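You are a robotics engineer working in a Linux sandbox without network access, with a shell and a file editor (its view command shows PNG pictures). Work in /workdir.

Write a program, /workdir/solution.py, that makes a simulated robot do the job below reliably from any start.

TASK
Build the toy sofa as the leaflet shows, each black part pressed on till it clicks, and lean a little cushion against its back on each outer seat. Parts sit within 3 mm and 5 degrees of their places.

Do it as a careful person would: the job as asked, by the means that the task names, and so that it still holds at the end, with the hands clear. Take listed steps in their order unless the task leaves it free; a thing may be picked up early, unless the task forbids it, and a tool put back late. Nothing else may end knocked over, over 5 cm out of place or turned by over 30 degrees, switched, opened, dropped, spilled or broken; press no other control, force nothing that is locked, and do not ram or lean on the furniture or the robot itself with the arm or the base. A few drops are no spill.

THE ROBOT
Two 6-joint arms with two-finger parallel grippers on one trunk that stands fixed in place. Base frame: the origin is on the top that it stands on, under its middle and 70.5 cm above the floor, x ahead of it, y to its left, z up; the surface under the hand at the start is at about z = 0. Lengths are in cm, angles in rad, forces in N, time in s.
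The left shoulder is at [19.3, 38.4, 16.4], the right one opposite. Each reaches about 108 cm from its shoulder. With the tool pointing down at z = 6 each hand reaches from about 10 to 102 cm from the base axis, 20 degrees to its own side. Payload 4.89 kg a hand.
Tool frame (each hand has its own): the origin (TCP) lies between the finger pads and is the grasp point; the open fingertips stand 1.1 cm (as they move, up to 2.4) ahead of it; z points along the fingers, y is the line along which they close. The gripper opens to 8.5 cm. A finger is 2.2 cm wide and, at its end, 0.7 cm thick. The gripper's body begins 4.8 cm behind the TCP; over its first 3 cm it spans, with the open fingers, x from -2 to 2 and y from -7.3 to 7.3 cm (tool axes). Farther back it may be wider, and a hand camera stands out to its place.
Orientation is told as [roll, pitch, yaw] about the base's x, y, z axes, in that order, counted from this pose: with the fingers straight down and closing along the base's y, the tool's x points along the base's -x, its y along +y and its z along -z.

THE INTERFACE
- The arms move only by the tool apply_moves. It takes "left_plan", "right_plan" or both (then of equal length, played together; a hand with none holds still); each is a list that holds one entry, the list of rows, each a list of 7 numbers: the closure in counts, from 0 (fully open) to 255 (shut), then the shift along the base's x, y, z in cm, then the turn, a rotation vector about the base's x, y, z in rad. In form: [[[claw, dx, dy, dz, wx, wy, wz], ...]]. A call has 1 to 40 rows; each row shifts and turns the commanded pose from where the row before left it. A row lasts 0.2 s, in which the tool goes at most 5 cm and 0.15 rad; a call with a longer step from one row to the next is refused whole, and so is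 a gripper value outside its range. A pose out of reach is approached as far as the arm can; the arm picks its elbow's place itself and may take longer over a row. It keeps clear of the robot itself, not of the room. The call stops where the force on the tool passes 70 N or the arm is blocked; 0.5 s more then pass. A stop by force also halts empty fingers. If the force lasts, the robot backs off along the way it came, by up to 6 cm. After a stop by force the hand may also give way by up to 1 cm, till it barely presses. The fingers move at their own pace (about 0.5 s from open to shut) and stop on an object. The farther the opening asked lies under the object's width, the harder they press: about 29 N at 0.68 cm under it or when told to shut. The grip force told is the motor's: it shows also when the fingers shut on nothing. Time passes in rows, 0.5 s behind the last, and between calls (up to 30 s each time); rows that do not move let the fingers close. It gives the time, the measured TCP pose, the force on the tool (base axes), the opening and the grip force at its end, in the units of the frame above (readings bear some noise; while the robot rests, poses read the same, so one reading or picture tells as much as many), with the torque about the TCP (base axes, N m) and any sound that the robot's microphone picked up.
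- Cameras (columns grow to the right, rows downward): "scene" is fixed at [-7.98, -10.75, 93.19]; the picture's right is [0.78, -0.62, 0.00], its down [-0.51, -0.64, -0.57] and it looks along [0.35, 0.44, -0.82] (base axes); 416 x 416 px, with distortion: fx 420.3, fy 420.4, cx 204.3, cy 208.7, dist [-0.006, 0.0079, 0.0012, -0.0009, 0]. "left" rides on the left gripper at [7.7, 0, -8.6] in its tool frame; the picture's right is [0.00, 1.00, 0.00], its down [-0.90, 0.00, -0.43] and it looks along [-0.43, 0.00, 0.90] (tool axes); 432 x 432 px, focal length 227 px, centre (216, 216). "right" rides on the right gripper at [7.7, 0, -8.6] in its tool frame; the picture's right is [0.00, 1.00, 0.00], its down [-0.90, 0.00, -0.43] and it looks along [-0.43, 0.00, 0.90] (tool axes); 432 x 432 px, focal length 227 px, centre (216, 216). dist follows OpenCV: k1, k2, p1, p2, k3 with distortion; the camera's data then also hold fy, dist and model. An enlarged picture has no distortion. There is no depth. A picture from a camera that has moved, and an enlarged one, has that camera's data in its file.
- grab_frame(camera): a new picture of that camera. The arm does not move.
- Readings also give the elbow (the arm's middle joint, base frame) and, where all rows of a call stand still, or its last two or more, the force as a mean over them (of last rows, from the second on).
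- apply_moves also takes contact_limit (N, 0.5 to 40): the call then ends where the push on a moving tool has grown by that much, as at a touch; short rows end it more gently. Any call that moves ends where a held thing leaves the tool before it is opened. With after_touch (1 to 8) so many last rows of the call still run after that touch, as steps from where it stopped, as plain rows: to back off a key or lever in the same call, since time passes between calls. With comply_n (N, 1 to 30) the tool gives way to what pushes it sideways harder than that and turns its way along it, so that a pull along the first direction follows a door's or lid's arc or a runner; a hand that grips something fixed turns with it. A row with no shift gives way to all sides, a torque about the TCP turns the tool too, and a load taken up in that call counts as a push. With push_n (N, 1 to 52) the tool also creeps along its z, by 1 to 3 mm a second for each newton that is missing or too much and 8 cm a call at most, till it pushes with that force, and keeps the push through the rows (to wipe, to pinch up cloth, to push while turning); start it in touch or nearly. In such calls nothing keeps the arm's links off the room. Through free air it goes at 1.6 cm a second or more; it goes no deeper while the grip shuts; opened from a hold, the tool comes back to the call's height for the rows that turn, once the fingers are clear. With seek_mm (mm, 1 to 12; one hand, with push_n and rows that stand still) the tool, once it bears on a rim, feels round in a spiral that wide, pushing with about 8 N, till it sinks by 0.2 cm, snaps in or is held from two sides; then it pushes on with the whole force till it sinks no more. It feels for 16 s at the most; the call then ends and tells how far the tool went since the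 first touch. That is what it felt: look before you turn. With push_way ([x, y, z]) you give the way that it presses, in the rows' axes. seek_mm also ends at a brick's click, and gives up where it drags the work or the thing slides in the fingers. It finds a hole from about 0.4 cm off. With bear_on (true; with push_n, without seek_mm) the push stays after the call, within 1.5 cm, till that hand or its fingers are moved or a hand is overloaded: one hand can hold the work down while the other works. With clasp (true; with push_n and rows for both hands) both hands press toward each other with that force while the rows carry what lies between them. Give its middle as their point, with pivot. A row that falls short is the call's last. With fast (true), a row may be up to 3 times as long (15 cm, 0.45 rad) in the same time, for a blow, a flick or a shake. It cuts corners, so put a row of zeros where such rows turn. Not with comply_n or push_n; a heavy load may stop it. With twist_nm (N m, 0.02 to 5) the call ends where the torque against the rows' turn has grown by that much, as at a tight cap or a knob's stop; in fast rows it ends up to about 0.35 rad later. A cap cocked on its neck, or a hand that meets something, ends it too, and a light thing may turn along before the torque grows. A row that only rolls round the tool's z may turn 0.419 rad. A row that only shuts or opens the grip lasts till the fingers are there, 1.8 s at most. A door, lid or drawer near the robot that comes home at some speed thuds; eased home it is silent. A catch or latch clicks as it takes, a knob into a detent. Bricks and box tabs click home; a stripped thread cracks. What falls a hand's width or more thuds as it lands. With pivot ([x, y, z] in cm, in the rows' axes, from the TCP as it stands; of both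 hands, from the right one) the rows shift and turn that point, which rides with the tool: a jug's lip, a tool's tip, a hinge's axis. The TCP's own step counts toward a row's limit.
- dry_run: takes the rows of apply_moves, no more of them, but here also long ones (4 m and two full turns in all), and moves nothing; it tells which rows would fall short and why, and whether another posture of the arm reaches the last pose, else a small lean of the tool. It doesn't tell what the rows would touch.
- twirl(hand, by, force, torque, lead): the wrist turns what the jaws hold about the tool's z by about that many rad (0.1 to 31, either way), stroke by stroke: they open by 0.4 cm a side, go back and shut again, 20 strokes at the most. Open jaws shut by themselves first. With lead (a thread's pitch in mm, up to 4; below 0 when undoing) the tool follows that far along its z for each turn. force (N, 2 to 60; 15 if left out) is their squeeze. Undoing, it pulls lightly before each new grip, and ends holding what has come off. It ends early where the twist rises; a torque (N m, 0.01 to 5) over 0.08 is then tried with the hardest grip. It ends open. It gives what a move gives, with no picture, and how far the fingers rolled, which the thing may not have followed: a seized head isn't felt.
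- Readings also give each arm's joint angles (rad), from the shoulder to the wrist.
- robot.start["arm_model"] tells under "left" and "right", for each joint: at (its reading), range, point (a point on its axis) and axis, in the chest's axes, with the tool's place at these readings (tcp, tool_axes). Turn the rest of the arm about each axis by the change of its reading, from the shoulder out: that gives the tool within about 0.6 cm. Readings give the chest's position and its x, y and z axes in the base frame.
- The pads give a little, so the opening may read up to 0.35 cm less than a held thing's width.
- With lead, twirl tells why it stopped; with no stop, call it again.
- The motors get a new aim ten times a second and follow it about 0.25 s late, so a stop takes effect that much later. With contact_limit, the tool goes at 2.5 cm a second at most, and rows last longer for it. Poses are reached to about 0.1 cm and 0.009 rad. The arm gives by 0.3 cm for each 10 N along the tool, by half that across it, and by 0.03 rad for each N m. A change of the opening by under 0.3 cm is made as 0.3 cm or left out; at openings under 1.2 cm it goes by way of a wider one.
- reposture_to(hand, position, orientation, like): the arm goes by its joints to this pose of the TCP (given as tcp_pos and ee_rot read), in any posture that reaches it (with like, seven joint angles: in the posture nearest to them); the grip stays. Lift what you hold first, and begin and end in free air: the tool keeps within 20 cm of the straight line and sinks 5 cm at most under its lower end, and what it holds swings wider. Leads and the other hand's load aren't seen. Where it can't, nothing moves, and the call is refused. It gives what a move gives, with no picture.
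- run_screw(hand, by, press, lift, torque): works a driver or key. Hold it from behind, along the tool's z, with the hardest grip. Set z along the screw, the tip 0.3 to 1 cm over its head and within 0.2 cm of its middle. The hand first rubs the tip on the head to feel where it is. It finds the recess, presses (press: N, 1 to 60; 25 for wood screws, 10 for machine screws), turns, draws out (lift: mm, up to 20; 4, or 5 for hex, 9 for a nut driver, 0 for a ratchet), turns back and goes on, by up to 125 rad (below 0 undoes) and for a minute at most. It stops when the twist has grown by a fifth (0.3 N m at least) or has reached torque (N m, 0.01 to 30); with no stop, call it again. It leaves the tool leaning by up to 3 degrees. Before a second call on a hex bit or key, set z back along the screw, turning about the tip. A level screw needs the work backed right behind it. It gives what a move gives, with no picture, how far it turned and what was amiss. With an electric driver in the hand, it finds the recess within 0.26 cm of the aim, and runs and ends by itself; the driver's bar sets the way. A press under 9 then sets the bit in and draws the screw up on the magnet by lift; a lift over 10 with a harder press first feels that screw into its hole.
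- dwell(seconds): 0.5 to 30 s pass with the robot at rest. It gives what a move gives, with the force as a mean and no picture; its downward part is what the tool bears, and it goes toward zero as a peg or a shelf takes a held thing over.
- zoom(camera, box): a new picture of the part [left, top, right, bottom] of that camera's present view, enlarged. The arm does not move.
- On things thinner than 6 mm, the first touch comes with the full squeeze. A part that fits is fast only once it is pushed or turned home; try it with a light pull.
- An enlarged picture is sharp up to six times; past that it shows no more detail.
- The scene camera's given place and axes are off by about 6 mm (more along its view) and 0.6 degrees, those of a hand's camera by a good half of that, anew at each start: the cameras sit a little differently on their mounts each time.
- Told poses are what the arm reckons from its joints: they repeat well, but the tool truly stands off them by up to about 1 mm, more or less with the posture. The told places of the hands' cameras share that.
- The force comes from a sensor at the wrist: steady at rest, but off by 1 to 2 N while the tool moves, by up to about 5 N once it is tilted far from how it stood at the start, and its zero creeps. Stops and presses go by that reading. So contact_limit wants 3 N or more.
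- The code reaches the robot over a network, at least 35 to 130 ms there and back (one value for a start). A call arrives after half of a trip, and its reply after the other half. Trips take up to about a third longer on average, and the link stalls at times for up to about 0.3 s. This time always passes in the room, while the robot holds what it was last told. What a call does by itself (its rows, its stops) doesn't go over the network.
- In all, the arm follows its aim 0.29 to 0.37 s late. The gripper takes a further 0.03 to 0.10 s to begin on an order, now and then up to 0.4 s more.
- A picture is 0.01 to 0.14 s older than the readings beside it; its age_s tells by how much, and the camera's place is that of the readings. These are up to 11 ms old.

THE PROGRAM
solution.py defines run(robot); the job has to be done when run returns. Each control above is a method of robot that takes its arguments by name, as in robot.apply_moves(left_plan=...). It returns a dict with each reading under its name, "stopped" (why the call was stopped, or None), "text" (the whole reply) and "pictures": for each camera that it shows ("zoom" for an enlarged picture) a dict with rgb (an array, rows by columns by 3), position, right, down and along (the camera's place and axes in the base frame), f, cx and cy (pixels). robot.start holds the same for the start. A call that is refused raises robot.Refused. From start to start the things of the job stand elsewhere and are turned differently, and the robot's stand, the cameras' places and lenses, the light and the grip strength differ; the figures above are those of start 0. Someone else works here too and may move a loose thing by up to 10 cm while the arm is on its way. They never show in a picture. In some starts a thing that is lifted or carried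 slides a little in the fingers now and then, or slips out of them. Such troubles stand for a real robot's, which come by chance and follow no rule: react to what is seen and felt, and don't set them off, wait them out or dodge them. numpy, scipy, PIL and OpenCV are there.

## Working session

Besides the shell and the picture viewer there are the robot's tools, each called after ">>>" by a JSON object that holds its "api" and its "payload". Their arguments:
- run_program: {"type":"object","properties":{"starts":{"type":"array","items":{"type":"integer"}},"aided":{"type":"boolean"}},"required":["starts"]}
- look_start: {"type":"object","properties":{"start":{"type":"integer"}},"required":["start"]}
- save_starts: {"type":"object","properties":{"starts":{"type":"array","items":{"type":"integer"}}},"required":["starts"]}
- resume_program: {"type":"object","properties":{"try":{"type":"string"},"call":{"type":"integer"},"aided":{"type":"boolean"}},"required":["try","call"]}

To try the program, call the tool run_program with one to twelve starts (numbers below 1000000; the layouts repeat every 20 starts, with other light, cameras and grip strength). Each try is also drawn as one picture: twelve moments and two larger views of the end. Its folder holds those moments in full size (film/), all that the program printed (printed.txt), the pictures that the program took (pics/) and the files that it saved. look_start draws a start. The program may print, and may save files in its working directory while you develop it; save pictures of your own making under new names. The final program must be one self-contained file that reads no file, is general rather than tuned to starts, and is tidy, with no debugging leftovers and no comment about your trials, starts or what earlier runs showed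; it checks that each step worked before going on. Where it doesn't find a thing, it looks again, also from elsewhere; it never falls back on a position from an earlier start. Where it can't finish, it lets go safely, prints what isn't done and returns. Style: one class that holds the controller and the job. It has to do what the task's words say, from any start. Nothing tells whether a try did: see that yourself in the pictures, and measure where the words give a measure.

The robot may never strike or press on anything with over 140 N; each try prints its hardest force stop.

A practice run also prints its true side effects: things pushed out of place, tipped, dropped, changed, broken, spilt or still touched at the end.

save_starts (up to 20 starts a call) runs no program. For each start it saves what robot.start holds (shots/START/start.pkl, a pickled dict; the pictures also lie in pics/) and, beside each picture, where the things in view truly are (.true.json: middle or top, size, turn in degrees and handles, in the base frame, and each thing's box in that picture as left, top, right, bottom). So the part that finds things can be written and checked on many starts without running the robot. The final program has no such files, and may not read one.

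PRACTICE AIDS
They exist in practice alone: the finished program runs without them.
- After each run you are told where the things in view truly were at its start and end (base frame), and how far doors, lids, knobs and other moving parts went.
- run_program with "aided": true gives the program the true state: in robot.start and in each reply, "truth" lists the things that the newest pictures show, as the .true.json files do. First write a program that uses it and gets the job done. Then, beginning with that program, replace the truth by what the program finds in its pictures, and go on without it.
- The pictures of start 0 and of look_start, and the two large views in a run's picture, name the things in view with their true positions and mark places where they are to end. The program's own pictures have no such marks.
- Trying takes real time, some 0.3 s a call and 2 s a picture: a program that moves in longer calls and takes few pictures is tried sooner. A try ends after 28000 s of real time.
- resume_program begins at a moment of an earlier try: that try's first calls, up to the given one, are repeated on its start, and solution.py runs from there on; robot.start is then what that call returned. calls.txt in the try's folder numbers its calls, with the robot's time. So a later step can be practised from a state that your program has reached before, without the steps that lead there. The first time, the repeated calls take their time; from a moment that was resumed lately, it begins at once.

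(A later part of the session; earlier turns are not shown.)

>>> {"api": "run_program", "payload": {"starts": [72,73,75,76,77,78,79,80,82,88,94,107]}}

```text
start 72: the program ran to its end; ended at 676 s after 406 calls; force stops 0; side effects: none; picture: runs/033_start72/film.png
truly, at the start (base frame, cm): toy sofa frame middle [35.7, 26.4, 1.8], turned -9.0 degrees; toy cushion middle [47.0, 7.2, 2.8], turned -90.0 degrees; toy cushion middle [47.0, -0.2, 2.8], turned -90.0 degrees; toy sofa seat middle [22.9, 2.1, 1.5], turned -86.0 degrees; toy sofa seat middle [31.6, 4.9, 1.5], turned -89.0 degrees; toy sofa seat middle [40.3, 2.1, 1.5], turned -92.0 degrees; toy sofa arm middle [23.2, 68.8, 1.1], turned -93.0 degrees; toy sofa arm middle [18.9, 33.4, 1.1], turned -94.0 degrees; toy sofa back middle [33.0, 51.9, 4.2], turned -87.0 degrees; toy head roll middle [25.2, 55.0, 1.7], turned 95.0 degrees; toy sofa leaflet middle [65.3, 16.2, 13.3], turned -92.0 degrees; pink and blue spiky ball middle [53.6, 66.9, 5.9], turned 13.0 degrees; yellow stacking ring middle [50.0, -12.5, 6.1], turned -90.0 degrees; tray of sofa seats middle [34.5, 3.5, 0.8], turned -90.0 degrees; teal fish ball middle [47.8, 58.4, 5.2], turned -90.0 degrees; orange stacking ring middle [50.0, -12.5, 4.3], turned -90.0 degrees
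truly, at the end (base frame, cm): toy sofa frame middle [35.6, 26.3, 1.8], turned -9.0 degrees; toy cushion middle [41.6, 26.8, 6.7], turned -9.0 degrees; toy cushion middle [30.2, 28.6, 6.7], turned -9.0 degrees; toy sofa seat middle [35.5, 25.7, 3.4], turned -99.0 degrees; toy sofa seat middle [41.3, 24.8, 3.4], turned -99.0 degrees; toy sofa seat middle [29.8, 26.6, 3.4], turned -9.0 degrees; toy sofa arm middle [45.3, 23.7, 4.7], turned 171.0 degrees; toy sofa arm middle [25.6, 26.8, 4.7], turned -9.0 degrees; toy sofa back middle [36.2, 29.8, 6.1], turned 171.0 degrees; toy head roll middle [36.2, 29.8, 10.2], turned -9.0 degrees
truly, parts that move: shape sorter lid turns from 0 (shut) to 115 (open) degrees: -0 at the start, -0 to -0 on the way, -0 at the end; left birch drawer slides from 0 (shut) to 304 (open) mm: 0 at the start, 0 to 0 on the way, 0 at the end; top grey drawer slides from 0 (shut) to 296 (open) mm: 0 at the start, 0 to 0 on the way, 0 at the end
Trying the left arm anew: something lies where the arm was to be set down.
Trying the left arm anew: something lies where the arm was to be set down.
The sofa is built.

start 73: the program ran to its end; ended at 600 s after 338 calls; force stops 0; side effects: none; picture: runs/033_start73/film.png
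truly, at the start (base frame, cm): toy sofa frame middle [34.9, 5.7, 1.8], turned 8.0 degrees; toy cushion middle [46.9, -8.5, 2.8], turned -82.0 degrees; toy cushion middle [48.0, -15.8, 2.8], turned -82.0 degrees; toy sofa seat middle [23.8, -17.1, 1.5], turned -78.0 degrees; toy sofa seat middle [32.0, -13.0, 1.5], turned -81.0 degrees; toy sofa seat middle [41.0, -14.5, 1.5], turned -84.0 degrees; toy sofa arm middle [29.5, 39.4, 1.6], turned -56.0 degrees; toy sofa arm middle [23.8, 25.5, 1.6], turned -16.0 degrees; toy sofa back middle [34.8, 32.6, 4.2], turned -94.0 degrees; toy head roll middle [28.0, 31.9, 1.7], turned 6.0 degrees; green and orange spiky ball middle [57.9, 36.9, 5.9], turned 11.0 degrees; grey plush raccoon middle [71.9, 32.6, 9.0]; pink and blue spiky ball middle [53.5, 46.9, 5.9], turned 13.0 degrees; red plush dog middle [71.7, 50.6, 10.3]; teal fish ball middle [47.8, 38.4, 5.2], turned -90.0 degrees; toy sofa leaflet middle [65.7, -2.5, 13.3], turned -87.0 degrees
truly, at the end (base frame, cm): toy sofa frame middle [35.0, 5.9, 1.8], turned 8.0 degrees; toy cushion middle [40.5, 8.2, 6.7], turned 8.0 degrees; toy cushion middle [29.1, 6.5, 6.7], turned 9.0 degrees; toy sofa seat middle [35.1, 5.3, 3.4], turned 98.0 degrees; toy sofa seat middle [40.8, 6.2, 3.4], turned 8.0 degrees; toy sofa seat middle [29.4, 4.5, 3.4], turned 8.0 degrees; toy sofa arm middle [45.0, 6.3, 4.7], turned -172.0 degrees; toy sofa arm middle [25.3, 3.3, 4.7], turned 8.0 degrees; toy sofa back middle [34.5, 9.4, 6.1], turned 8.0 degrees; toy head roll middle [34.5, 9.4, 10.2], turned 8.0 degrees
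truly, parts that move: left birch drawer slides from 0 (shut) to 304 (open) mm: 0 at the start, 0 to 0 on the way, 0 at the end; top grey drawer slides from 0 (shut) to 296 (open) mm: 0 at the start, 0 to 0 on the way, 0 at the end
The sofa is built.

start 75: the program ran to its end; ended at 661 s after 362 calls; force stops 0; side effects: none; picture: runs/033_start75/film.png
truly, at the start (base frame, cm): toy sofa frame middle [27.4, -3.9, 1.8], turned -168.0 degrees; toy cushion middle [41.4, -18.0, 2.8], turned -89.0 degrees; toy cushion middle [41.5, -25.4, 2.8], turned -89.0 degrees; toy sofa seat middle [17.4, -23.5, 1.5], turned -85.0 degrees; toy sofa seat middle [26.0, -20.6, 1.5], turned -88.0 degrees; toy sofa seat middle [35.0, -25.0, 1.5], turned 30.0 degrees; toy sofa arm middle [22.1, 38.4, 2.8], turned 85.0 degrees; toy sofa arm middle [21.9, 17.4, 1.6], turned 147.0 degrees; toy sofa back middle [28.6, 25.8, 4.2], turned -97.0 degrees; toy head roll middle [23.1, 23.7, 1.7], turned 10.0 degrees; green and orange spiky ball middle [52.9, 31.9, 5.9], turned 11.0 degrees; grey plush raccoon middle [66.9, 27.6, 9.0]; toy sofa leaflet middle [59.2, -9.2, 13.3], turned -89.0 degrees; teal fish ball middle [42.8, 33.4, 5.2], turned -90.0 degrees; pink and blue spiky ball middle [48.5, 41.9, 5.9], turned 13.0 degrees; clear scalloped dish middle [48.1, 35.8, 1.5], turned -90.0 degrees
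truly, at the end (base frame, cm): toy sofa frame middle [27.3, -3.9, 1.8], turned -168.0 degrees; toy cushion middle [21.9, -6.5, 6.7], turned -168.0 degrees; toy cushion middle [33.3, -4.1, 6.7], turned -168.0 degrees; toy sofa seat middle [32.9, -2.2, 3.4], turned 12.0 degrees; toy sofa seat middle [21.5, -4.5, 3.4], turned 12.0 degrees; toy sofa seat middle [27.2, -3.3, 3.4], turned 11.0 degrees; toy sofa arm middle [17.4, -4.8, 4.7], turned 12.0 degrees; toy sofa arm middle [36.8, -0.8, 4.7], turned -168.0 degrees; toy sofa back middle [28.0, -7.3, 6.1], turned -168.0 degrees; toy head roll middle [28.0, -7.3, 10.2], turned -168.0 degrees
truly, parts that move: left birch drawer slides from 0 (shut) to 304 (open) mm: 0 at the start, 0 to 0 on the way, 0 at the end; top grey drawer slides from 0 (shut) to 296 (open) mm: 0 at the start, 0 to 0 on the way, 0 at the end
Trying the left seat anew: the left hand was stopped: stopped in row 6 (left hand): the held thing left the tool; the commanded pose is now the measured one.
Trying the middle seat anew: the fingers did not close on the seat as planned.
The sofa is built.

start 76: the program ran to its end; ended at 552 s after 325 calls; force stops 0; side effects: none; picture: runs/033_start76/film.png
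truly, at the start (base frame, cm): toy sofa frame middle [29.0, 1.4, 1.8], turned 167.0 degrees; toy cushion middle [47.5, -13.5, 2.8], turned -90.0 degrees; toy cushion middle [47.5, -20.9, 2.8], turned -90.0 degrees; toy sofa seat middle [24.2, -21.3, 1.5], turned 176.0 degrees; toy sofa seat middle [32.1, -15.8, 1.5], turned -89.0 degrees; toy sofa seat middle [40.8, -18.6, 1.5], turned -92.0 degrees; toy sofa arm middle [21.9, 13.8, 1.1], turned 166.0 degrees; toy sofa arm middle [23.9, 42.6, 1.6], turned -14.0 degrees; toy sofa back middle [33.9, 33.1, 4.2], turned -93.0 degrees; toy head roll middle [24.9, 33.6, 1.7], turned -79.0 degrees; toy sofa leaflet middle [64.6, -2.3, 13.3], turned -94.0 degrees; yellow stacking ring middle [50.0, -32.5, 6.1], turned -90.0 degrees; orange stacking ring middle [50.0, -32.5, 4.3], turned -90.0 degrees; red stacking ring middle [50.0, -32.5, 2.5], turned -90.0 degrees; green and orange spiky ball middle [57.9, 36.9, 5.9], turned 11.0 degrees; ring stacker middle [50.0, -32.5, 7.2], turned -90.0 degrees
truly, at the end (base frame, cm): toy sofa frame middle [29.0, 1.3, 1.8], turned 168.0 degrees; toy cushion middle [23.0, 1.2, 6.7], turned 168.0 degrees; toy cushion middle [34.5, -1.3, 6.7], turned 168.0 degrees; toy sofa seat middle [29.1, 1.9, 3.4], turned -103.0 degrees; toy sofa seat middle [34.8, 0.7, 3.4], turned -102.0 degrees; toy sofa seat middle [23.5, 3.2, 3.4], turned -12.0 degrees; toy sofa arm middle [19.5, 4.6, 4.7], turned -12.0 degrees; toy sofa arm middle [39.0, 0.3, 4.7], turned 168.0 degrees; toy sofa back middle [28.2, -2.1, 6.1], turned -12.0 degrees; toy head roll middle [28.2, -2.1, 10.2], turned -13.0 degrees
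The sofa is built.

start 77: the program ran to its end; ended at 889 s after 531 calls; force stops 0; side effects: none; picture: runs/033_start77/film.png
truly, at the start (base frame, cm): toy sofa frame middle [24.8, 39.9, 1.8], turned -73.0 degrees; toy cushion middle [42.5, 21.5, 2.8], turned -90.0 degrees; toy cushion middle [42.5, 14.1, 2.8], turned -90.0 degrees; toy sofa seat middle [18.4, 16.4, 1.5], turned -86.0 degrees; toy sofa seat middle [27.1, 19.2, 1.5], turned -89.0 degrees; toy sofa seat middle [35.8, 16.4, 1.5], turned -92.0 degrees; toy sofa arm middle [11.9, 79.4, 2.3], turned -165.0 degrees; toy sofa arm middle [21.3, 76.8, 1.6], turned -124.0 degrees; toy sofa back middle [28.3, 70.7, 4.2], turned -87.0 degrees; toy head roll middle [23.0, 69.2, 1.7], turned -13.0 degrees; pink and blue spiky ball middle [48.6, 81.9, 5.9], turned 13.0 degrees; teal fish ball middle [42.8, 73.4, 5.2], turned -90.0 degrees; yellow stacking ring middle [45.0, 2.5, 6.1], turned -90.0 degrees; shape sorter lid middle [41.3, -16.5, 8.9], turned to -0.0 degrees (shut 0.0, open 115.0); orange stacking ring middle [45.0, 2.5, 4.3], turned -90.0 degrees; red stacking ring middle [45.0, 2.5, 2.5], turned -90.0 degrees
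truly, at the end (base frame, cm): toy sofa frame middle [25.6, 39.8, 1.8], turned -73.0 degrees; toy cushion middle [28.6, 34.9, 6.7], turned -73.0 degrees; toy cushion middle [25.4, 45.6, 6.7], turned -74.0 degrees; toy sofa seat middle [25.0, 39.7, 3.4], turned -163.0 degrees; toy sofa seat middle [23.3, 45.2, 3.4], turned -163.0 degrees; toy sofa seat middle [26.7, 34.1, 3.4], turned -73.0 degrees; toy sofa arm middle [21.7, 49.0, 4.7], turned 107.0 degrees; toy sofa arm middle [27.5, 30.0, 4.7], turned -73.0 degrees; toy sofa back middle [29.0, 40.9, 6.1], turned 107.0 degrees; toy head roll middle [29.0, 40.9, 10.2], turned -73.0 degrees
truly, parts that move: shape sorter lid turns from 0 (shut) to 115 (open) degrees: -0 at the start, -0 to -0 on the way, -0 at the end; left birch drawer slides from 0 (shut) to 304 (open) mm: 0 at the start, 0 to 0 on the way, 0 at the end
Trying the left seat anew: the right camera's pictures of the frame do not agree.
Trying the left seat anew: the right camera's pictures of the frame do not agree.
Trying the left seat anew: the right camera's pictures of the frame do not agree.
Trying the left seat anew: the right camera's pictures of the frame do not agree.
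Trying the left seat anew: the right camera's pictures of the frame do not agree.
Trying the left seat anew: the right camera's pictures of the frame do not agree.
Trying the left seat anew: the right camera's pictures of the frame do not agree.
Trying the left seat anew: the right camera's pictures of the frame do not agree.
Trying the left seat anew: the right camera's pictures of the frame do not agree.
Trying the left arm anew: the arm is no longer where it was.
The sofa is built.

start 78: the program ran to its end; ended at 550 s after 320 calls; force stops 0; side effects: none; picture: runs/033_start78/film.png
truly, at the start (base frame, cm): toy sofa frame middle [36.4, 5.5, 1.8], turned 175.0 degrees; toy cushion middle [48.0, -13.0, 2.8], turned -99.0 degrees; toy cushion middle [46.8, -20.3, 2.8], turned -99.0 degrees; toy sofa seat middle [23.5, -16.1, 1.5], turned 83.0 degrees; toy sofa seat middle [32.4, -12.8, 1.5], turned -98.0 degrees; toy sofa seat middle [40.5, -17.0, 1.5], turned -101.0 degrees; toy sofa arm middle [22.8, 29.5, 1.6], turned 171.0 degrees; toy sofa arm middle [10.1, 19.3, 1.1], turned -10.0 degrees; toy sofa back middle [34.8, 30.7, 4.2], turned 91.0 degrees; toy head roll middle [28.0, 32.9, 1.7], turned 78.0 degrees; green and orange spiky ball middle [57.9, 36.9, 5.9], turned 11.0 degrees; teal fish ball middle [47.8, 38.4, 5.2], turned -90.0 degrees; grey plush raccoon middle [71.9, 32.6, 9.0]; toy sofa leaflet middle [64.7, -2.9, 13.3], turned -87.0 degrees; pink and blue spiky ball middle [53.5, 46.9, 5.9], turned 13.0 degrees; clear scalloped dish middle [53.1, 40.8, 1.5], turned -90.0 degrees
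truly, at the end (base frame, cm): toy sofa frame middle [36.6, 5.6, 1.8], turned 175.0 degrees; toy cushion middle [30.8, 4.7, 6.7], turned 175.0 degrees; toy cushion middle [42.3, 3.6, 6.7], turned 175.0 degrees; toy sofa seat middle [36.7, 6.2, 3.4], turned 175.0 degrees; toy sofa seat middle [42.5, 5.6, 3.4], turned -95.0 degrees; toy sofa seat middle [30.9, 6.7, 3.4], turned -5.0 degrees; toy sofa arm middle [26.8, 7.6, 4.7], turned 175.0 degrees; toy sofa arm middle [46.7, 5.7, 4.7], turned 174.0 degrees; toy sofa back middle [36.3, 2.1, 6.1], turned 175.0 degrees; toy head roll middle [36.3, 2.1, 10.2], turned 175.0 degrees
The sofa is built.

start 79: the program ran to its end; ended at 624 s after 370 calls; force stops 0; side effects: none; picture: runs/033_start79/film.png
truly, at the start (base frame, cm): toy sofa frame middle [32.7, -1.7, 1.8], turned 20.0 degrees; toy cushion middle [42.0, -18.6, 2.8], turned -90.0 degrees; toy cushion middle [42.0, -26.0, 2.8], turned -90.0 degrees; toy sofa seat middle [17.9, -23.7, 1.5], turned -86.0 degrees; toy sofa seat middle [26.4, -18.8, 1.5], turned -162.0 degrees; toy sofa seat middle [35.3, -23.7, 1.5], turned -92.0 degrees; toy sofa arm middle [23.6, 35.6, 1.6], turned -31.0 degrees; toy sofa arm middle [11.7, 11.4, 1.1], turned -90.0 degrees; toy sofa back middle [30.4, 27.3, 4.2], turned -92.0 degrees; toy head roll middle [23.4, 23.8, 1.7], turned -34.0 degrees; toy sofa leaflet middle [61.7, -7.7, 13.3], turned -89.0 degrees; green and orange spiky ball middle [52.9, 31.9, 5.9], turned 11.0 degrees; grey plush raccoon middle [66.9, 27.6, 9.0]; pink and blue spiky ball middle [48.5, 41.9, 5.9], turned 13.0 degrees; red plush dog middle [66.7, 45.6, 10.3]; teal fish ball middle [42.8, 33.4, 5.2], turned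 -90.0 degrees
truly, at the end (base frame, cm): toy sofa frame middle [32.6, -1.6, 1.8], turned 20.0 degrees; toy cushion middle [37.5, 1.6, 6.7], turned 20.0 degrees; toy cushion middle [26.5, -2.3, 6.7], turned 20.0 degrees; toy sofa seat middle [32.8, -2.2, 3.4], turned -70.0 degrees; toy sofa seat middle [27.3, -4.2, 3.4], turned -160.0 degrees; toy sofa seat middle [38.2, -0.2, 3.4], turned 20.0 degrees; toy sofa arm middle [42.3, 0.7, 4.7], turned -160.0 degrees; toy sofa arm middle [23.6, -6.1, 4.7], turned 20.0 degrees; toy sofa back middle [31.4, 1.6, 6.1], turned -160.0 degrees; toy head roll middle [31.4, 1.6, 10.2], turned 20.0 degrees
Trying the left seat anew: the seat is no longer where it was.
The sofa is built.

start 80: the program ran to its end; ended at 702 s after 417 calls; force stops 0; side effects: none; picture: runs/033_start80/film.png
truly, at the start (base frame, cm): toy sofa frame middle [30.6, 30.7, 1.8], turned -156.0 degrees; toy cushion middle [47.5, 16.5, 2.8], turned -90.0 degrees; toy cushion middle [47.5, 9.1, 2.8], turned -90.0 degrees; toy sofa seat middle [23.4, 11.4, 1.5], turned -86.0 degrees; toy sofa seat middle [32.1, 14.2, 1.5], turned -89.0 degrees; toy sofa seat middle [40.8, 11.4, 1.5], turned -92.0 degrees; toy sofa arm middle [6.5, 75.3, 1.1], turned -174.0 degrees; toy sofa arm middle [22.6, 44.7, 1.1], turned -132.0 degrees; toy sofa back middle [33.0, 62.5, 4.2], turned -90.0 degrees; toy head roll middle [23.7, 57.6, 1.7], turned 127.0 degrees; yellow stacking ring middle [50.0, -2.5, 6.1], turned -90.0 degrees; orange stacking ring middle [50.0, -2.5, 4.3], turned -90.0 degrees; red stacking ring middle [50.0, -2.5, 2.5], turned -90.0 degrees; ring stacker middle [50.0, -2.5, 7.2], turned -90.0 degrees;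 green stacking ring middle [36.5, -1.5, 0.9], turned -90.0 degrees; shape sorter lid middle [46.3, -21.5, 8.9], turned to -0.0 degrees (shut 0.0, open 115.0)
truly, at the end (base frame, cm): toy sofa frame middle [30.4, 30.7, 1.8], turned -156.0 degrees; toy cushion middle [25.7, 27.0, 6.7], turned -156.0 degrees; toy cushion middle [36.1, 31.6, 6.7], turned -156.0 degrees; toy sofa seat middle [30.1, 31.2, 3.4], turned -67.0 degrees; toy sofa seat middle [24.8, 28.9, 3.4], turned -66.0 degrees; toy sofa seat middle [35.4, 33.6, 3.4], turned 24.0 degrees; toy sofa arm middle [20.8, 27.6, 4.7], turned 24.0 degrees; toy sofa arm middle [39.0, 35.7, 4.7], turned -156.0 degrees; toy sofa back middle [31.8, 27.5, 6.1], turned -156.0 degrees; toy head roll middle [31.8, 27.5, 10.2], turned 24.0 degrees
truly, parts that move: shape sorter lid turns from 0 (shut) to 115 (open) degrees: -0 at the start, -0 to -0 on the way, -0 at the end; left birch drawer slides from 0 (shut) to 304 (open) mm: 0 at the start, 0 to 0 on the way, 0 at the end; top grey drawer slides from 0 (shut) to 296 (open) mm: 0 at the start, 0 to 0 on the way, 0 at the end
Trying the middle seat anew: the right hand was stopped: stopped in row 6 (right hand): the held thing left the tool; the commanded pose is now the measured one.
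The sofa is built.

start 82: the program ran to its end; ended at 678 s after 382 calls; force stops 0; side effects: none; picture: runs/033_start82/film.png
truly, at the start (base frame, cm): toy sofa frame middle [29.5, 2.4, 1.8], turned 168.0 degrees; toy cushion middle [42.5, -18.5, 2.8], turned -90.0 degrees; toy cushion middle [42.5, -25.9, 2.8], turned -90.0 degrees; toy sofa seat middle [19.1, -21.0, 1.5], turned 29.0 degrees; toy sofa seat middle [27.9, -18.5, 1.5], turned -176.0 degrees; toy sofa seat middle [35.8, -23.6, 1.5], turned -92.0 degrees; toy sofa arm middle [20.7, 40.5, 1.6], turned -112.0 degrees; toy sofa arm middle [20.0, 20.9, 1.6], turned -99.0 degrees; toy sofa back middle [28.4, 29.1, 4.2], turned -98.0 degrees; toy head roll middle [22.9, 28.2, 1.7], turned -39.0 degrees; red plush dog middle [66.7, 45.6, 10.3]; grey plush raccoon middle [66.9, 27.6, 9.0]; green and orange spiky ball middle [52.9, 31.9, 5.9], turned 11.0 degrees; toy sofa leaflet middle [59.2, -6.7, 13.3], turned -91.0 degrees; pink and blue spiky ball middle [48.5, 41.9, 5.9], turned 13.0 degrees; clear scalloped dish middle [48.1, 35.8, 1.5], turned -90.0 degrees
truly, at the end (base frame, cm): toy sofa frame middle [29.5, 2.3, 1.8], turned 168.0 degrees; toy cushion middle [34.9, -0.3, 6.7], turned 168.0 degrees; toy cushion middle [23.6, 2.1, 6.7], turned 168.0 degrees; toy sofa seat middle [35.3, 1.6, 3.4], turned -12.0 degrees; toy sofa seat middle [29.6, 2.9, 3.4], turned 78.0 degrees; toy sofa seat middle [23.9, 4.1, 3.4], turned -12.0 degrees; toy sofa arm middle [20.0, 5.5, 4.7], turned -12.0 degrees; toy sofa arm middle [39.5, 1.3, 4.7], turned 168.0 degrees; toy sofa back middle [28.8, -1.1, 6.1], turned -12.0 degrees; toy head roll middle [28.8, -1.1, 10.2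], turned -12.0 degrees
Trying the left arm anew: the right hand was stopped: stopped in row 6 (right hand): the held thing left the tool; the commanded pose is now the measured one.
The sofa is built.

start 88: the program ran to its end; ended at 667 s after 395 calls; force stops 0; side effects: none; picture: runs/033_start88/film.png
truly, at the start (base frame, cm): toy sofa frame middle [27.4, 0.4, 1.8], turned -162.0 degrees; toy cushion middle [42.5, -18.5, 2.8], turned -90.0 degrees; toy cushion middle [42.5, -25.9, 2.8], turned -90.0 degrees; toy sofa seat middle [18.4, -23.6, 1.5], turned -86.0 degrees; toy sofa seat middle [27.1, -20.8, 1.5], turned -89.0 degrees; toy sofa seat middle [35.8, -23.6, 1.5], turned -92.0 degrees; toy sofa arm middle [24.8, 38.4, 1.6], turned 157.0 degrees; toy sofa arm middle [-1.8, 12.4, 1.1], turned -19.0 degrees; toy sofa back middle [30.5, 29.5, 4.2], turned -87.0 degrees; toy head roll middle [21.5, 29.1, 1.7], turned -73.0 degrees; green and orange spiky ball middle [52.9, 31.9, 5.9], turned 11.0 degrees; grey plush raccoon middle [66.9, 27.6, 9.0]; teal fish ball middle [42.8, 33.4, 5.2], turned -90.0 degrees; toy sofa leaflet middle [60.8, -7.1, 13.3], turned -91.0 degrees; pink and blue spiky ball middle [48.5, 41.9, 5.9], turned 13.0 degrees; clear scalloped dish middle [48.1, 35.8, 1.5], turned -90.0 degrees
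truly, at the end (base frame, cm): toy sofa frame middle [27.3, 0.6, 1.8], turned -162.0 degrees; toy cushion middle [22.2, -2.6, 6.7], turned -162.0 degrees; toy cushion middle [33.2, 1.0, 6.7], turned -162.0 degrees; toy sofa seat middle [27.2, 1.1, 3.4], turned -72.0 degrees; toy sofa seat middle [21.6, -0.6, 3.4], turned -72.0 degrees; toy sofa seat middle [32.7, 2.9, 3.4], turned 17.0 degrees; toy sofa arm middle [17.5, -1.4, 4.7], turned 18.0 degrees; toy sofa arm middle [36.5, 4.6, 4.7], turned -163.0 degrees; toy sofa back middle [28.4, -2.8, 6.1], turned -162.0 degrees; toy head roll middle [28.4, -2.8, 10.2], turned 17.0 degrees
Trying the head roll anew: the head roll is no longer where it was.
The sofa is built.

start 94: the program ran to its end; ended at 573 s after 345 calls; force stops 0; side effects: none; picture: runs/033_start94/film.png
truly, at the start (base frame, cm): toy sofa frame middle [34.2, 42.4, 1.8], turned 0.0 degrees; toy cushion middle [48.7, 27.4, 2.8], turned -91.0 degrees; toy cushion middle [48.6, 20.0, 2.8], turned -91.0 degrees; toy sofa seat middle [24.5, 22.7, 1.5], turned -87.0 degrees; toy sofa seat middle [33.3, 25.3, 1.5], turned -90.0 degrees; toy sofa seat middle [41.9, 22.4, 1.5], turned -93.0 degrees; toy sofa arm middle [16.4, 78.5, 2.3], turned 0.0 degrees; toy sofa arm middle [18.9, 53.4, 1.1], turned -156.0 degrees; toy sofa back middle [33.4, 74.5, 4.2], turned 92.0 degrees; toy head roll middle [27.2, 72.7, 1.7], turned 137.0 degrees; shape sorter lid middle [46.3, -11.5, 8.9], turned to -0.0 degrees (shut 0.0, open 115.0); yellow stacking ring middle [50.0, 7.5, 6.1], turned -90.0 degrees; orange stacking ring middle [50.0, 7.5, 4.3], turned -90.0 degrees; red stacking ring middle [50.0, 7.5, 2.5], turned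 -90.0 degrees; ring stacker middle [50.0, 7.5, 7.2], turned -90.0 degrees; shape sorter box middle [46.5, -11.5, 4.3], turned -90.0 degrees
truly, at the end (base frame, cm): toy sofa frame middle [34.1, 42.5, 1.8], turned -1.0 degrees; toy cushion middle [39.8, 43.8, 6.7], turned -1.0 degrees; toy cushion middle [28.3, 44.0, 6.7], turned 0.0 degrees; toy sofa seat middle [28.3, 41.9, 3.4], turned 179.0 degrees; toy sofa seat middle [39.9, 41.8, 3.4], turned -1.0 degrees; toy sofa seat middle [34.1, 41.9, 3.4], turned -91.0 degrees; toy sofa arm middle [24.2, 41.5, 4.7], turned -1.0 degrees; toy sofa arm middle [44.1, 41.2, 4.7], turned -1.0 degrees; toy sofa back middle [34.2, 46.0, 6.1], turned -1.0 degrees; toy head roll middle [34.2, 46.0, 10.2], turned 179.0 degrees
truly, parts that move: shape sorter lid turns from 0 (shut) to 115 (open) degrees: -0 at the start, -0 to -0 on the way, -0 at the end; left birch drawer slides from 0 (shut) to 304 (open) mm: 0 at the start, 0 to 0 on the way, 0 at the end; top grey drawer slides from 0 (shut) to 296 (open) mm: 0 at the start, 0 to 0 on the way, 0 at the end; middle grey drawer slides from 0 (shut) to 296 (open) mm: 0 at the start, 0 to 0 on the way, 0 at the end
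The sofa is built.

start 107: the program ran to its end; ended at 658 s after 381 calls; force stops 0; side effects: none; picture: runs/033_start107/film.png
truly, at the start (base frame, cm): toy sofa frame middle [32.1, 42.7, 1.8], turned 2.0 degrees; toy cushion middle [41.3, 24.8, 2.8], turned -85.0 degrees; toy cushion middle [42.0, 17.4, 2.8], turned -85.0 degrees; toy sofa seat middle [17.8, 17.5, 1.5], turned -81.0 degrees; toy sofa seat middle [26.2, 21.1, 1.5], turned -84.0 degrees; toy sofa seat middle [35.1, 19.1, 1.5], turned -87.0 degrees; toy sofa arm middle [19.6, 80.6, 2.8], turned -79.0 degrees; toy sofa back middle [28.7, 72.6, 4.2], turned -87.0 degrees; toy head roll middle [22.2, 71.7, 1.7], turned 45.0 degrees; pink and blue spiky ball middle [48.6, 81.9, 5.9], turned 13.0 degrees; yellow stacking ring middle [45.0, 2.5, 6.1], turned -90.0 degrees; teal fish ball middle [42.8, 73.4, 5.2], turned -90.0 degrees; orange stacking ring middle [45.0, 2.5, 4.3], turned -90.0 degrees; shape sorter lid middle [41.3, -16.5, 8.9], turned to -0.0 degrees (shut 0.0, open 115.0); red stacking ring middle [45.0, 2.5, 2.5], turned -90.0 degrees; ring stacker middle [45.0, 2.5, 7.2], turned -90.0 degrees
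truly, at the end (base frame, cm): toy sofa frame middle [32.5, 42.7, 1.8], turned 3.0 degrees; toy cushion middle [38.3, 44.4, 6.7], turned 2.0 degrees; toy cushion middle [26.8, 43.9, 6.7], turned 2.0 degrees; toy sofa seat middle [32.5, 42.1, 3.4], turned -88.0 degrees; toy sofa seat middle [38.3, 42.4, 3.4], turned 3.0 degrees; toy sofa seat middle [26.7, 41.9, 3.4], turned 3.0 degrees; toy sofa arm middle [42.5, 42.0, 4.7], turned -177.0 degrees; toy sofa arm middle [22.6, 41.2, 4.7], turned 3.0 degrees; toy sofa back middle [32.4, 46.2, 6.1], turned -177.0 degrees; toy head roll middle [32.4, 46.2, 10.2], turned 2.0 degrees
truly, parts that move: shape sorter lid turns from 0 (shut) to 115 (open) degrees: -0 at the start, -0 to -0 on the way, -0 at the end; left birch drawer slides from 0 (shut) to 304 (open) mm: 0 at the start, 0 to 0 on the way, 0 at the end
Trying the right arm anew: the left hand was stopped on its way: stopped in row 7 (left hand): the arm was blocked (arm near the robot's body); the commanded pose is now the measured one.
Trying the head roll anew: the head roll is no longer where it was.
The sofa is built.
```

```bash
cd /workdir && cmp solution.py final_v1.py && echo same; ls runs/033_start77 runs/033_start77/pics | head -60; sed -n 1,50p runs/033_start77/calls.txt | cut -c1-170
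```

```text
same
runs/033_start77:
calls.txt
film
film.png
pics
printed.txt
solution.py

runs/033_start77/pics:
000_left.json
000_left.png
000_right.json
000_right.png
000_scene.json
000_scene.png
006_left.json
006_left.png
009_right.json
009_right.png
012_right.json
012_right.png
019_zoom.json
019_zoom.png
027_right.json
027_right.png
030_right.json
030_right.png
034_right.json
034_right.png
039_zoom.json
039_zoom.png
047_right.json
047_right.png
050_right.json
050_right.png
054_right.json
054_right.png
059_zoom.json
059_zoom.png
067_right.json
067_right.png
070_right.json
070_right.png
074_right.json
074_right.png
078_zoom.json
078_zoom.png
086_right.json
086_right.png
090_right.json
090_right.png
093_right.json
093_right.png
098_zoom.json
098_zoom.png
105_right.json
105_right.png
109_right.json
109_right.png
112_right.json
1 1.3 s apply_moves
2 2.7 s apply_moves
3 3.1 s dry_run
4 9.5 s apply_moves
5 9.6 s grab_frame
6 9.7 s dry_run
7 11.5 s apply_moves
8 11.6 s grab_frame
9 11.7 s dry_run
10 14.3 s apply_moves
11 14.4 s grab_frame
12 25.8 s dry_run
13 28.9 s apply_moves
14 29.3 s dry_run
15 35.5 s apply_moves
16 35.6 s zoom
17 35.9 s dry_run
18 36.0 s dry_run
19 36.0 s dry_run
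20 36.1 s dry_run
21 36.5 s dry_run
22 42.4 s apply_moves
23 42.4 s grab_frame
24 42.5 s dry_run
25 45.2 s apply_moves
26 45.2 s grab_frame
27 45.3 s dry_run
28 48.0 s apply_moves
29 48.0 s grab_frame
30 57.9 s dry_run
31 63.1 s apply_moves
32 63.1 s zoom
33 63.5 s dry_run
34 63.6 s dry_run
35 63.7 s dry_run
36 63.7 s dry_run
37 64.2 s dry_run
38 69.8 s apply_moves
39 69.9 s grab_frame
40 70.0 s dry_run
41 72.7 s apply_moves
42 72.7 s grab_frame
43 72.9 s dry_run
44 75.5 s apply_moves
45 75.5 s grab_frame
46 87.0 s dry_run
47 92.3 s apply_moves
48 92.3 s zoom
49 92.7 s dry_run
50 92.7 s dry_run
```

View /workdir/runs/033_start77/film.png

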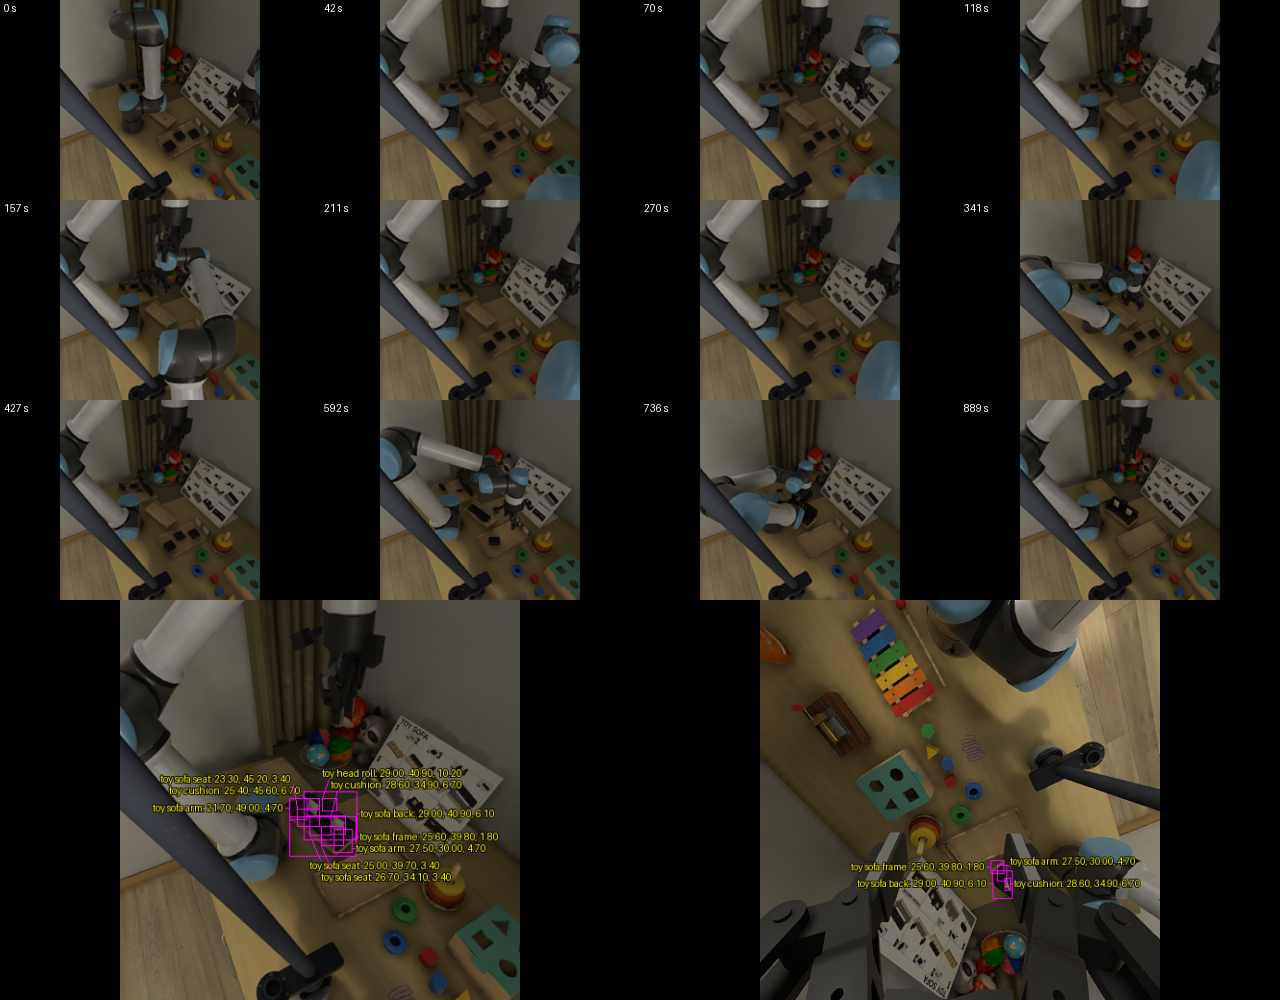

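```bash
cd /workdir && cat src/z_debug.py; grep -n 'DBG' src/d_motion.py src/e_job.py | cut -c1-200 | head -70; sed -n 165,215p runs/033_start77/calls.txt | tr '\n' ';' | cut -c1-1500
```

```text
import pickle, traceback, os, time  #DBG
np.set_printoptions(precision=2, suppress=True, linewidth=200, legacy="1.25")  #DBG
_D = Record(log=None, pics=[], calls=0, b=None, strict=False)  #DBG
def log(*a):  #DBG
    if _D.log: print("[%d %.0fs]" % (_D.calls, _D.b.now.get("t", 0)), *[round(float(x), 3) if isinstance(x, (float, np.floating)) else x for x in a], file=_D.log, flush=True)  #DBG
def trace(b, hand, reply, options):  #DBG
    if reply["stopped"] and "contact_limit" not in options or reply.get("heard"): log("  >", str(reply["stopped"])[:110], reply.get("heard"), b.joints(hand) if "blocked" in str(reply["stopped"]) else "")  #DBG
    for l in reply["text"].splitlines():  #DBG
        if "leant" in l or "struck" in l or "touch" in l and "arm" in l: log("  !!", l[:120], b.joints(hand))  #DBG
def keep_picture(*a):  #DBG
    _D.pics.append((_D.calls,) + tuple(np.array(x) if isinstance(x, np.ndarray) else x for x in a))  #DBG
def state_of(b):  #DBG
    t = lambda x: (x.kind.name, x.pose, x.score)  #DBG
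    return dict(opening=dict(b.opening), mount={h: m.copy() for h, m in b.mount.items()}, frame=t(b.frame), riders=[(t(r), s) for r, s in b.frame.riders], trays=[t(x) for x in b.trays], loose=[t(x) for x in b.loose], zone=b.zone, left_end=b.left_end)  #DBG
def restore(b, s):  #DBG
    K = {k.name: k for k in (FRAME, SEAT, ARM, BACK, ROLL, CUSHION, LONG_TRAY, WIDE_TRAY)}  #DBG
    t = lambda x: make_thing(K[x[0]], x[1], x[2])  #DBG
    b.opening, b.mount, b.frame, b.trays, b.loose, b.zone, b.left_end = s["opening"], s["mount"], t(s["frame"]), [t(x) for x in s["trays"]], [t(x) for x in s["loose"]], s["zone"], s["left_end"]  #DBG
    same = lambda r, p: min((q for st in STEPS if st.kind.name == r[0] for q in st.seats), key=lambda q: np.abs(q - p).sum())  #DBG
    b.frame.riders = [(t(r), same(r, p)) for r, p in s["riders"]]  #DBG
def resumed_at(b):  #DBG
    return (pickle.loads(RESUME[1]).get("near"), False) if RESUME else (None, True)  #DBG
def checkpoint(b, name, near=None):  #DBG
    log("=====", name); pickle.dump(dict(state_of(b), near=near), open("state_%d.pkl" % _D.calls, "wb"))  #DBG
class Counting:  #DBG
    def __init__(self, robot): self._r = robot; self.start = robot.start; self.Refused = robot.Refused  #DBG
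    def __getattr__(self, name):  #DBG
        f = getattr(self._r, name)  #DBG
        def g(**k):  #DBG
            _D.calls += 1; return f(**k)  #DBG
        return g  #DBG
def debug_run(robot):  #DBG
    b = _D.b = SofaBuilder(Counting(robot)); _D.log = open("log.txt", "w"); _D.pics = []; _D.calls = 0; t0 = time.process_time()  #DBG
    try:  #DBG
        if RESUME:  #DBG
            restore(b, pickle.loads(RESUME[1])); _D.calls = RESUME[0]  #DBG
            b.now.update(robot.dwell(seconds=0.5))  #DBG
            resumed(b)  #DBG
        else: b.build()  #DBG
    except Exception:  #DBG
        log(traceback.format_exc()); print(traceback.format_exc()[-400:])  #DBG
    log("end; cpu", time.process_time() - t0, "pics", len(_D.pics))  #DBG
    pickle.dump(_D.pics, open("pics.pkl", "wb")); _D.log.close()  #DBG
def resumed(b):  #DBG
    b.build()  #DBG
RESUME = None  #DBG
src/d_motion.py:47:            trace(self, hand, reply, options)  #DBG
src/d_motion.py:175:        if "would fall short" in text: log("dry", hand, poses[-1][:3, 3], text[:150])  #DBG
src/d_motion.py:185:            log("no route", hand, goal[:3, 3])  #DBG
src/d_motion.py:226:        keep_picture(data, hand, self.tool(hand), self.width(hand), self.mount[hand], spheres)  #DBG
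src/d_motion.py:275:        log("no look", hand, centre)  #DBG
src/e_job.py:18:            log("frame search", [(round(s, 2), p[:2, 3]) for s, p in found[:2]])  #DBG
src/e_job.py:37:        log("place frame", [round(s, 2) for s, _ in found[:2]], [round(r.share, 2) for r in results])  #DBG
src/e_job.py:59:            log("calib", hand, result.share, result.pose[:3, 3], np.degrees(yaw_of(result.pose)), self.mount[hand][:3], np.degrees(self.mount[hand][3:]))  #DBG
src/e_job.py:61:        log("calib shares", shares)  #DBG
src/e_job.py:70:        log("check frame", result.count, round(result.share, 2), (result.pose - self.frame.pose)[:3, 3], np.degrees(apart(result.pose, self.frame.pose)[1]))  #DBG
src/e_job.py:137:        log("stock", centre[:2], *["%s%d(%.1f,%.1f,%.1f)%.2f" % (t.kind.name[:2], np.abs(t.pose[2, :3]).argmax(), *t.pose[:3, 3], t.score) for t in self.loose])  #DBG
src/e_job.py:157:            log("tray", [(round(s, 2), p[:2, 3], np.degrees(yaw_of(p))) for s, p in found[:2]])  #DBG
src/e_job.py:201:            log("search for", [k.name for k in missing], centre, reach, [round(t.score, 2) for t in hunches])  #DBG
src/e_job.py:221:        proof = right_way_up(part, views, others)[1]  #DBG
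src/e_job.py:222:        log("inspected", part.kind.name, part.pose[:3, 3], "top", part.pose[:3, 2], "x", part.pose[:3, 0], "proof", proof, "score", part.score)  #DBG
src/e_job.py:323:            plan.cost = cost; plan.legs = len(legs)  #DBG
src/e_job.py:348:        log("hover", result.count, result.share, (result.pose - part.pose)[:3, 3], np.degrees(apart(result.pose, part.pose)[1]))  #DBG
src/e_job.py:358:        log("gripped", self.width(hand), self.now[hand + "_finger_force"], self.now[hand + "_wrist_force"], (self.tool(hand) - goal)[:3, 3])  #DBG
src/e_job.py:364:        self.held.first = in_tool  #DBG
src/e_job.py:370:        log("plan", plan.hand, "cost", plan.cost, "width", plan.width, "grasp", plan.grasp[:3, 3], plan.grasp[:3, 2], "tilts", tilt_of(part.pose @ plan.grasp), tilt_of(plan.target @ p
src/e_job.py:399:        log("meet", part.pose[:3, 3], part.pose[:3, 0], self.now[giver + "_wrist_force"], self.now[giver + "_wrist_torque"])  #DBG
src/e_job.py:430:        log("in hand", firm.count, round(firm.share, 2), round(slid.share, 2), (held.in_tool - held.first)[:3, 3], np.degrees(apart(held.in_tool, held.first)[1]), self.width(held.hand
src/e_job.py:445:        log("lowered", (self.tool(hand) - goal)[:3, 3], self.now[hand + "_wrist_force"], self.now["stopped"])  #DBG
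src/e_job.py:502:            log("press touch", self.tool(hand)[2, 3] - start[2, 3] + 3.5)  #DBG
src/e_job.py:506:                    log("press", force, self.tool(hand)[2, 3] - start[2, 3] + 3.5, self.now[hand + "_wrist_force"], self.heard)  #DBG
src/e_job.py:522:            log("seek", (self.tool(hand) @ self.held.in_tool - target)[:3, 3], [l[:200] for l in self.now["text"].splitlines() if "since" in l or "first touch" in l])  #DBG
src/e_job.py:525:            log("pushed", (self.tool(hand) @ self.held.in_tool - target)[:3, 3], self.now[hand + "_wrist_force"])  #DBG
src/e_job.py:560:            log("cushion", result.count, result.share, (inverse(self.frame.pose) @ result.pose)[:3, 3], "lean", np.degrees(levelled(result.pose)[1]), shift, np.degrees(turn))  #DBG
src/e_job.py:628:        near, lost = resumed_at(self)  #DBG
src/e_job.py:640:                checkpoint(self, step.name, near)  #DBG
src/e_job.py:644:                log("MISHAP", str(mishap)[:200], "" if type(mishap) is RuntimeError else traceback.format_exc())  #DBG
src/e_job.py:645:                if _D.strict: raise  #DBG
src/e_job.py:652:            if RESUME: break  #DBG
src/e_job.py:657:        log("RESULT", undone or "built")  #DBG
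src/e_job.py:664:    return debug_run(robot)  #DBG
165 312.9 s apply_moves;166 313.0 s zoom;167 313.3 s dry_run;168 321.9 s apply_moves;169 322.0 s zoom;170 322.5 s dry_run;171 331.1 s apply_moves;172 332.6 s apply_moves;173 332.8 s dry_run;174 336.0 s apply_moves;175 336.0 s zoom;176 336.3 s dry_run;177 340.6 s apply_moves;178 340.6 s zoom;179 340.9 s dry_run;180 344.7 s apply_moves;181 344.8 s zoom;182 345.1 s dry_run;183 345.2 s dry_run;184 345.2 s dry_run;185 345.3 s dry_run;186 345.5 s dry_run;187 345.6 s dry_run;188 345.7 s dry_run;189 345.8 s dry_run;190 346.0 s dry_run;191 350.4 s apply_moves;192 350.4 s zoom;193 350.8 s dry_run;194 358.2 s apply_moves;195 358.3 s zoom;196 358.6 s dry_run;197 362.8 s apply_moves;198 362.9 s zoom;199 368.2 s dry_run;200 373.7 s apply_moves;201 373.7 s zoom;202 373.9 s dry_run;203 377.7 s apply_moves;204 377.8 s zoom;205 402.7 s dry_run;206 408.2 s apply_moves;207 408.3 s zoom;208 409.3 s dry_run;209 415.2 s apply_moves;210 415.2 s zoom;211 415.5 s dry_run;212 421.9 s apply_moves;213 421.9 s zoom;214 423.6 s dry_run;215 426.8 s apply_moves;
```

```bash
cd /workdir && cat > chk.py <<'E'
# end poses of run 033 (as told after the run) in the frame's axes
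import numpy as np,re,sys
T=open(sys.argv[1]).read()
for blk in T.strip().split('\n'):
    n,rest=blk.split(':',1)
    it=[(m[0].strip(),np.array(eval(m[1])),float(m[2])) for m in re.findall(r'([a-z ]+) (\[[^\]]+\]) (-?[\d.]+)',rest)]
    _,f,a=it[0]; c,s=np.cos(np.radians(a)),np.sin(np.radians(a)); worst=wa=0; cush=[]
    for name,p,t in it[1:]:
        d=p-f; x,y=c*d[0]+s*d[1],-s*d[0]+c*d[1]
        want={'seat':[(-5.8,-.6,3.4),(0,-.6,3.4),(5.8,-.6,3.4)],'arm':[(-9.95,-1.1,4.7),(9.95,-1.1,4.7)],'back':[(0,3.5,6.1)],'roll':[(0,3.5,10.2)]}.get(name)
        da=abs((t-a+45)%90-45)
        if want: worst=max(worst,min(np.linalg.norm(np.array([x,y,p[2]])-w) for w in want)); wa=max(wa,da)
        else: cush.append((round(x,2),round(y,2),p[2],da))
    print(n,'black: worst %.1f mm, %.0f deg;'%(10*worst,wa),'cushions',[tuple(map(float,c)) for c in cush])
E
cat > end033.txt <<'E'
72: frame [35.6,26.3,1.8] -9; cushion [41.6,26.8,6.7] -9; cushion [30.2,28.6,6.7] -9; seat [35.5,25.7,3.4] -99; seat [41.3,24.8,3.4] -99; seat [29.8,26.6,3.4] -9; arm [45.3,23.7,4.7] 171; arm [25.6,26.8,4.7] -9; back [36.2,29.8,6.1] 171; roll [36.2,29.8,10.2] -9
73: frame [35.0,5.9,1.8] 8; cushion [40.5,8.2,6.7] 8; cushion [29.1,6.5,6.7] 9; seat [35.1,5.3,3.4] 98; seat [40.8,6.2,3.4] 8; seat [29.4,4.5,3.4] 8; arm [45.0,6.3,4.7] -172; arm [25.3,3.3,4.7] 8; back [34.5,9.4,6.1] 8; roll [34.5,9.4,10.2] 8
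75: frame [27.3,-3.9,1.8] -168; cushion [21.9,-6.5,6.7] -168; cushion [33.3,-4.1,6.7] -168; seat [32.9,-2.2,3.4] 12; seat [21.5,-4.5,3.4] 12; seat [27.2,-3.3,3.4] 11; arm [17.4,-4.8,4.7] 12; arm [36.8,-0.8,4.7] -168; back [28.0,-7.3,6.1] -168; roll [28.0,-7.3,10.2] -168
76: frame [29.0,1.3,1.8] 168; cushion [23.0,1.2,6.7] 168; cushion [34.5,-1.3,6.7] 168; seat [29.1,1.9,3.4] -103; seat [34.8,0.7,3.4] -102; seat [23.5,3.2,3.4] -12; arm [19.5,4.6,4.7] -12; arm [39.0,0.3,4.7] 168; back [28.2,-2.1,6.1] -12; roll [28.2,-2.1,10.2] -13
77: frame [25.6,39.8,1.8] -73; cushion [28.6,34.9,6.7] -73; cushion [25.4,45.6,6.7] -74; seat [25.0,39.7,3.4] -163; seat [23.3,45.2,3.4] -163; seat [26.7,34.1,3.4] -73; arm [21.7,49.0,4.7] 107; arm [27.5,30.0,4.7] -73; back [29.0,40.9,6.1] 107; roll [29.0,40.9,10.2] -73
78: frame [36.6,5.6,1.8] 175; cushion [30.8,4.7,6.7] 175; cushion [42.3,3.6,6.7] 175; seat [36.7,6.2,3.4] 175; seat [42.5,5.6,3.4] -95; seat [30.9,6.7,3.4] -5; arm [26.8,7.6,4.7] 175; arm [46.7,5.7,4.7] 174; back [36.3,2.1,6.1] 175; roll [36.3,2.1,10.2] 175
79: frame [32.6,-1.6,1.8] 20; cushion [37.5,1.6,6.7] 20; cushion [26.5,-2.3,6.7] 20; seat [32.8,-2.2,3.4] -70; seat [27.3,-4.2,3.4] -160; seat [38.2,-0.2,3.4] 20; arm [42.3,0.7,4.7] -160; arm [23.6,-6.1,4.7] 20; back [31.4,1.6,6.1] -160; roll [31.4,1.6,10.2] 20
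80: frame [30.4,30.7,1.8] -156; cushion [25.7,27.0,6.7] -156; cushion [36.1,31.6,6.7] -156; seat [30.1,31.2,3.4] -67; seat [24.8,28.9,3.4] -66; seat [35.4,33.6,3.4] 24; arm [20.8,27.6,4.7] 24; arm [39.0,35.7,4.7] -156; back [31.8,27.5,6.1] -156; roll [31.8,27.5,10.2] 24
82: frame [29.5,2.3,1.8] 168; cushion [34.9,-0.3,6.7] 168; cushion [23.6,2.1,6.7] 168; seat [35.3,1.6,3.4] -12; seat [29.6,2.9,3.4] 78; seat [23.9,4.1,3.4] -12; arm [20.0,5.5,4.7] -12; arm [39.5,1.3,4.7] 168; back [28.8,-1.1,6.1] -12; roll [28.8,-1.1,10.2] -12
88: frame [27.3,0.6,1.8] -162; cushion [22.2,-2.6,6.7] -162; cushion [33.2,1.0,6.7] -162; seat [27.2,1.1,3.4] -72; seat [21.6,-0.6,3.4] -72; seat [32.7,2.9,3.4] 17; arm [17.5,-1.4,4.7] 18; arm [36.5,4.6,4.7] -163; back [28.4,-2.8,6.1] -162; roll [28.4,-2.8,10.2] 17
94: frame [34.1,42.5,1.8] -1; cushion [39.8,43.8,6.7] -1; cushion [28.3,44.0,6.7] 0; seat [28.3,41.9,3.4] 179; seat [39.9,41.8,3.4] -1; seat [34.1,41.9,3.4] -91; arm [24.2,41.5,4.7] -1; arm [44.1,41.2,4.7] -1; back [34.2,46.0,6.1] -1; roll [34.2,46.0,10.2] 179
107: frame [32.5,42.7,1.8] 3; cushion [38.3,44.4,6.7] 2; cushion [26.8,43.9,6.7] 2; seat [32.5,42.1,3.4] -88; seat [38.3,42.4,3.4] 3; seat [26.7,41.9,3.4] 3; arm [42.5,42.0,4.7] -177; arm [22.6,41.2,4.7] 3; back [32.4,46.2,6.1] -177; roll [32.4,46.2,10.2] 2
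E
python3 chk.py end033.txt
```

```text
72 black: worst 0.7 mm, 0 deg; cushions [(5.85, 1.43, 6.7, 0.0), (-5.69, 1.43, 6.7, 0.0)]
73 black: worst 1.3 mm, 0 deg; cushions [(5.77, 1.51, 6.7, 0.0), (-5.76, 1.42, 6.7, 1.0)]
75 black: worst 1.1 mm, 1 deg; cushions [(5.82, 1.42, 6.7, 0.0), (-5.83, 1.44, 6.7, 0.0)]
76 black: worst 1.6 mm, 1 deg; cushions [(5.85, 1.35, 6.7, 0.0), (-5.92, 1.4, 6.7, 0.0)]
77 black: worst 0.9 mm, 0 deg; cushions [(5.56, 1.44, 6.7, 0.0), (-5.61, 1.5, 6.7, 1.0)]
78 black: worst 1.6 mm, 1 deg; cushions [(5.7, 1.4, 6.7, 0.0), (-5.85, 1.5, 6.7, 0.0)]
79 black: worst 0.9 mm, 0 deg; cushions [(5.7, 1.33, 6.7, 0.0), (-5.97, 1.43, 6.7, 0.0)]
80 black: worst 0.9 mm, 1 deg; cushions [(5.8, 1.47, 6.7, 0.0), (-5.57, 1.5, 6.7, 0.0)]
82 black: worst 0.8 mm, 0 deg; cushions [(-5.82, 1.42, 6.7, 0.0), (5.73, 1.42, 6.7, 0.0)]
88 black: worst 1.4 mm, 1 deg; cushions [(5.84, 1.47, 6.7, 0.0), (-5.73, 1.44, 6.7, 0.0)]
94 black: worst 1.0 mm, 0 deg; cushions [(5.68, 1.4, 6.7, 0.0), (-5.83, 1.4, 6.7, 1.0)]
107 black: worst 1.2 mm, 1 deg; cushions [(5.88, 1.39, 6.7, 1.0), (-5.63, 1.5, 6.7, 1.0)]
```

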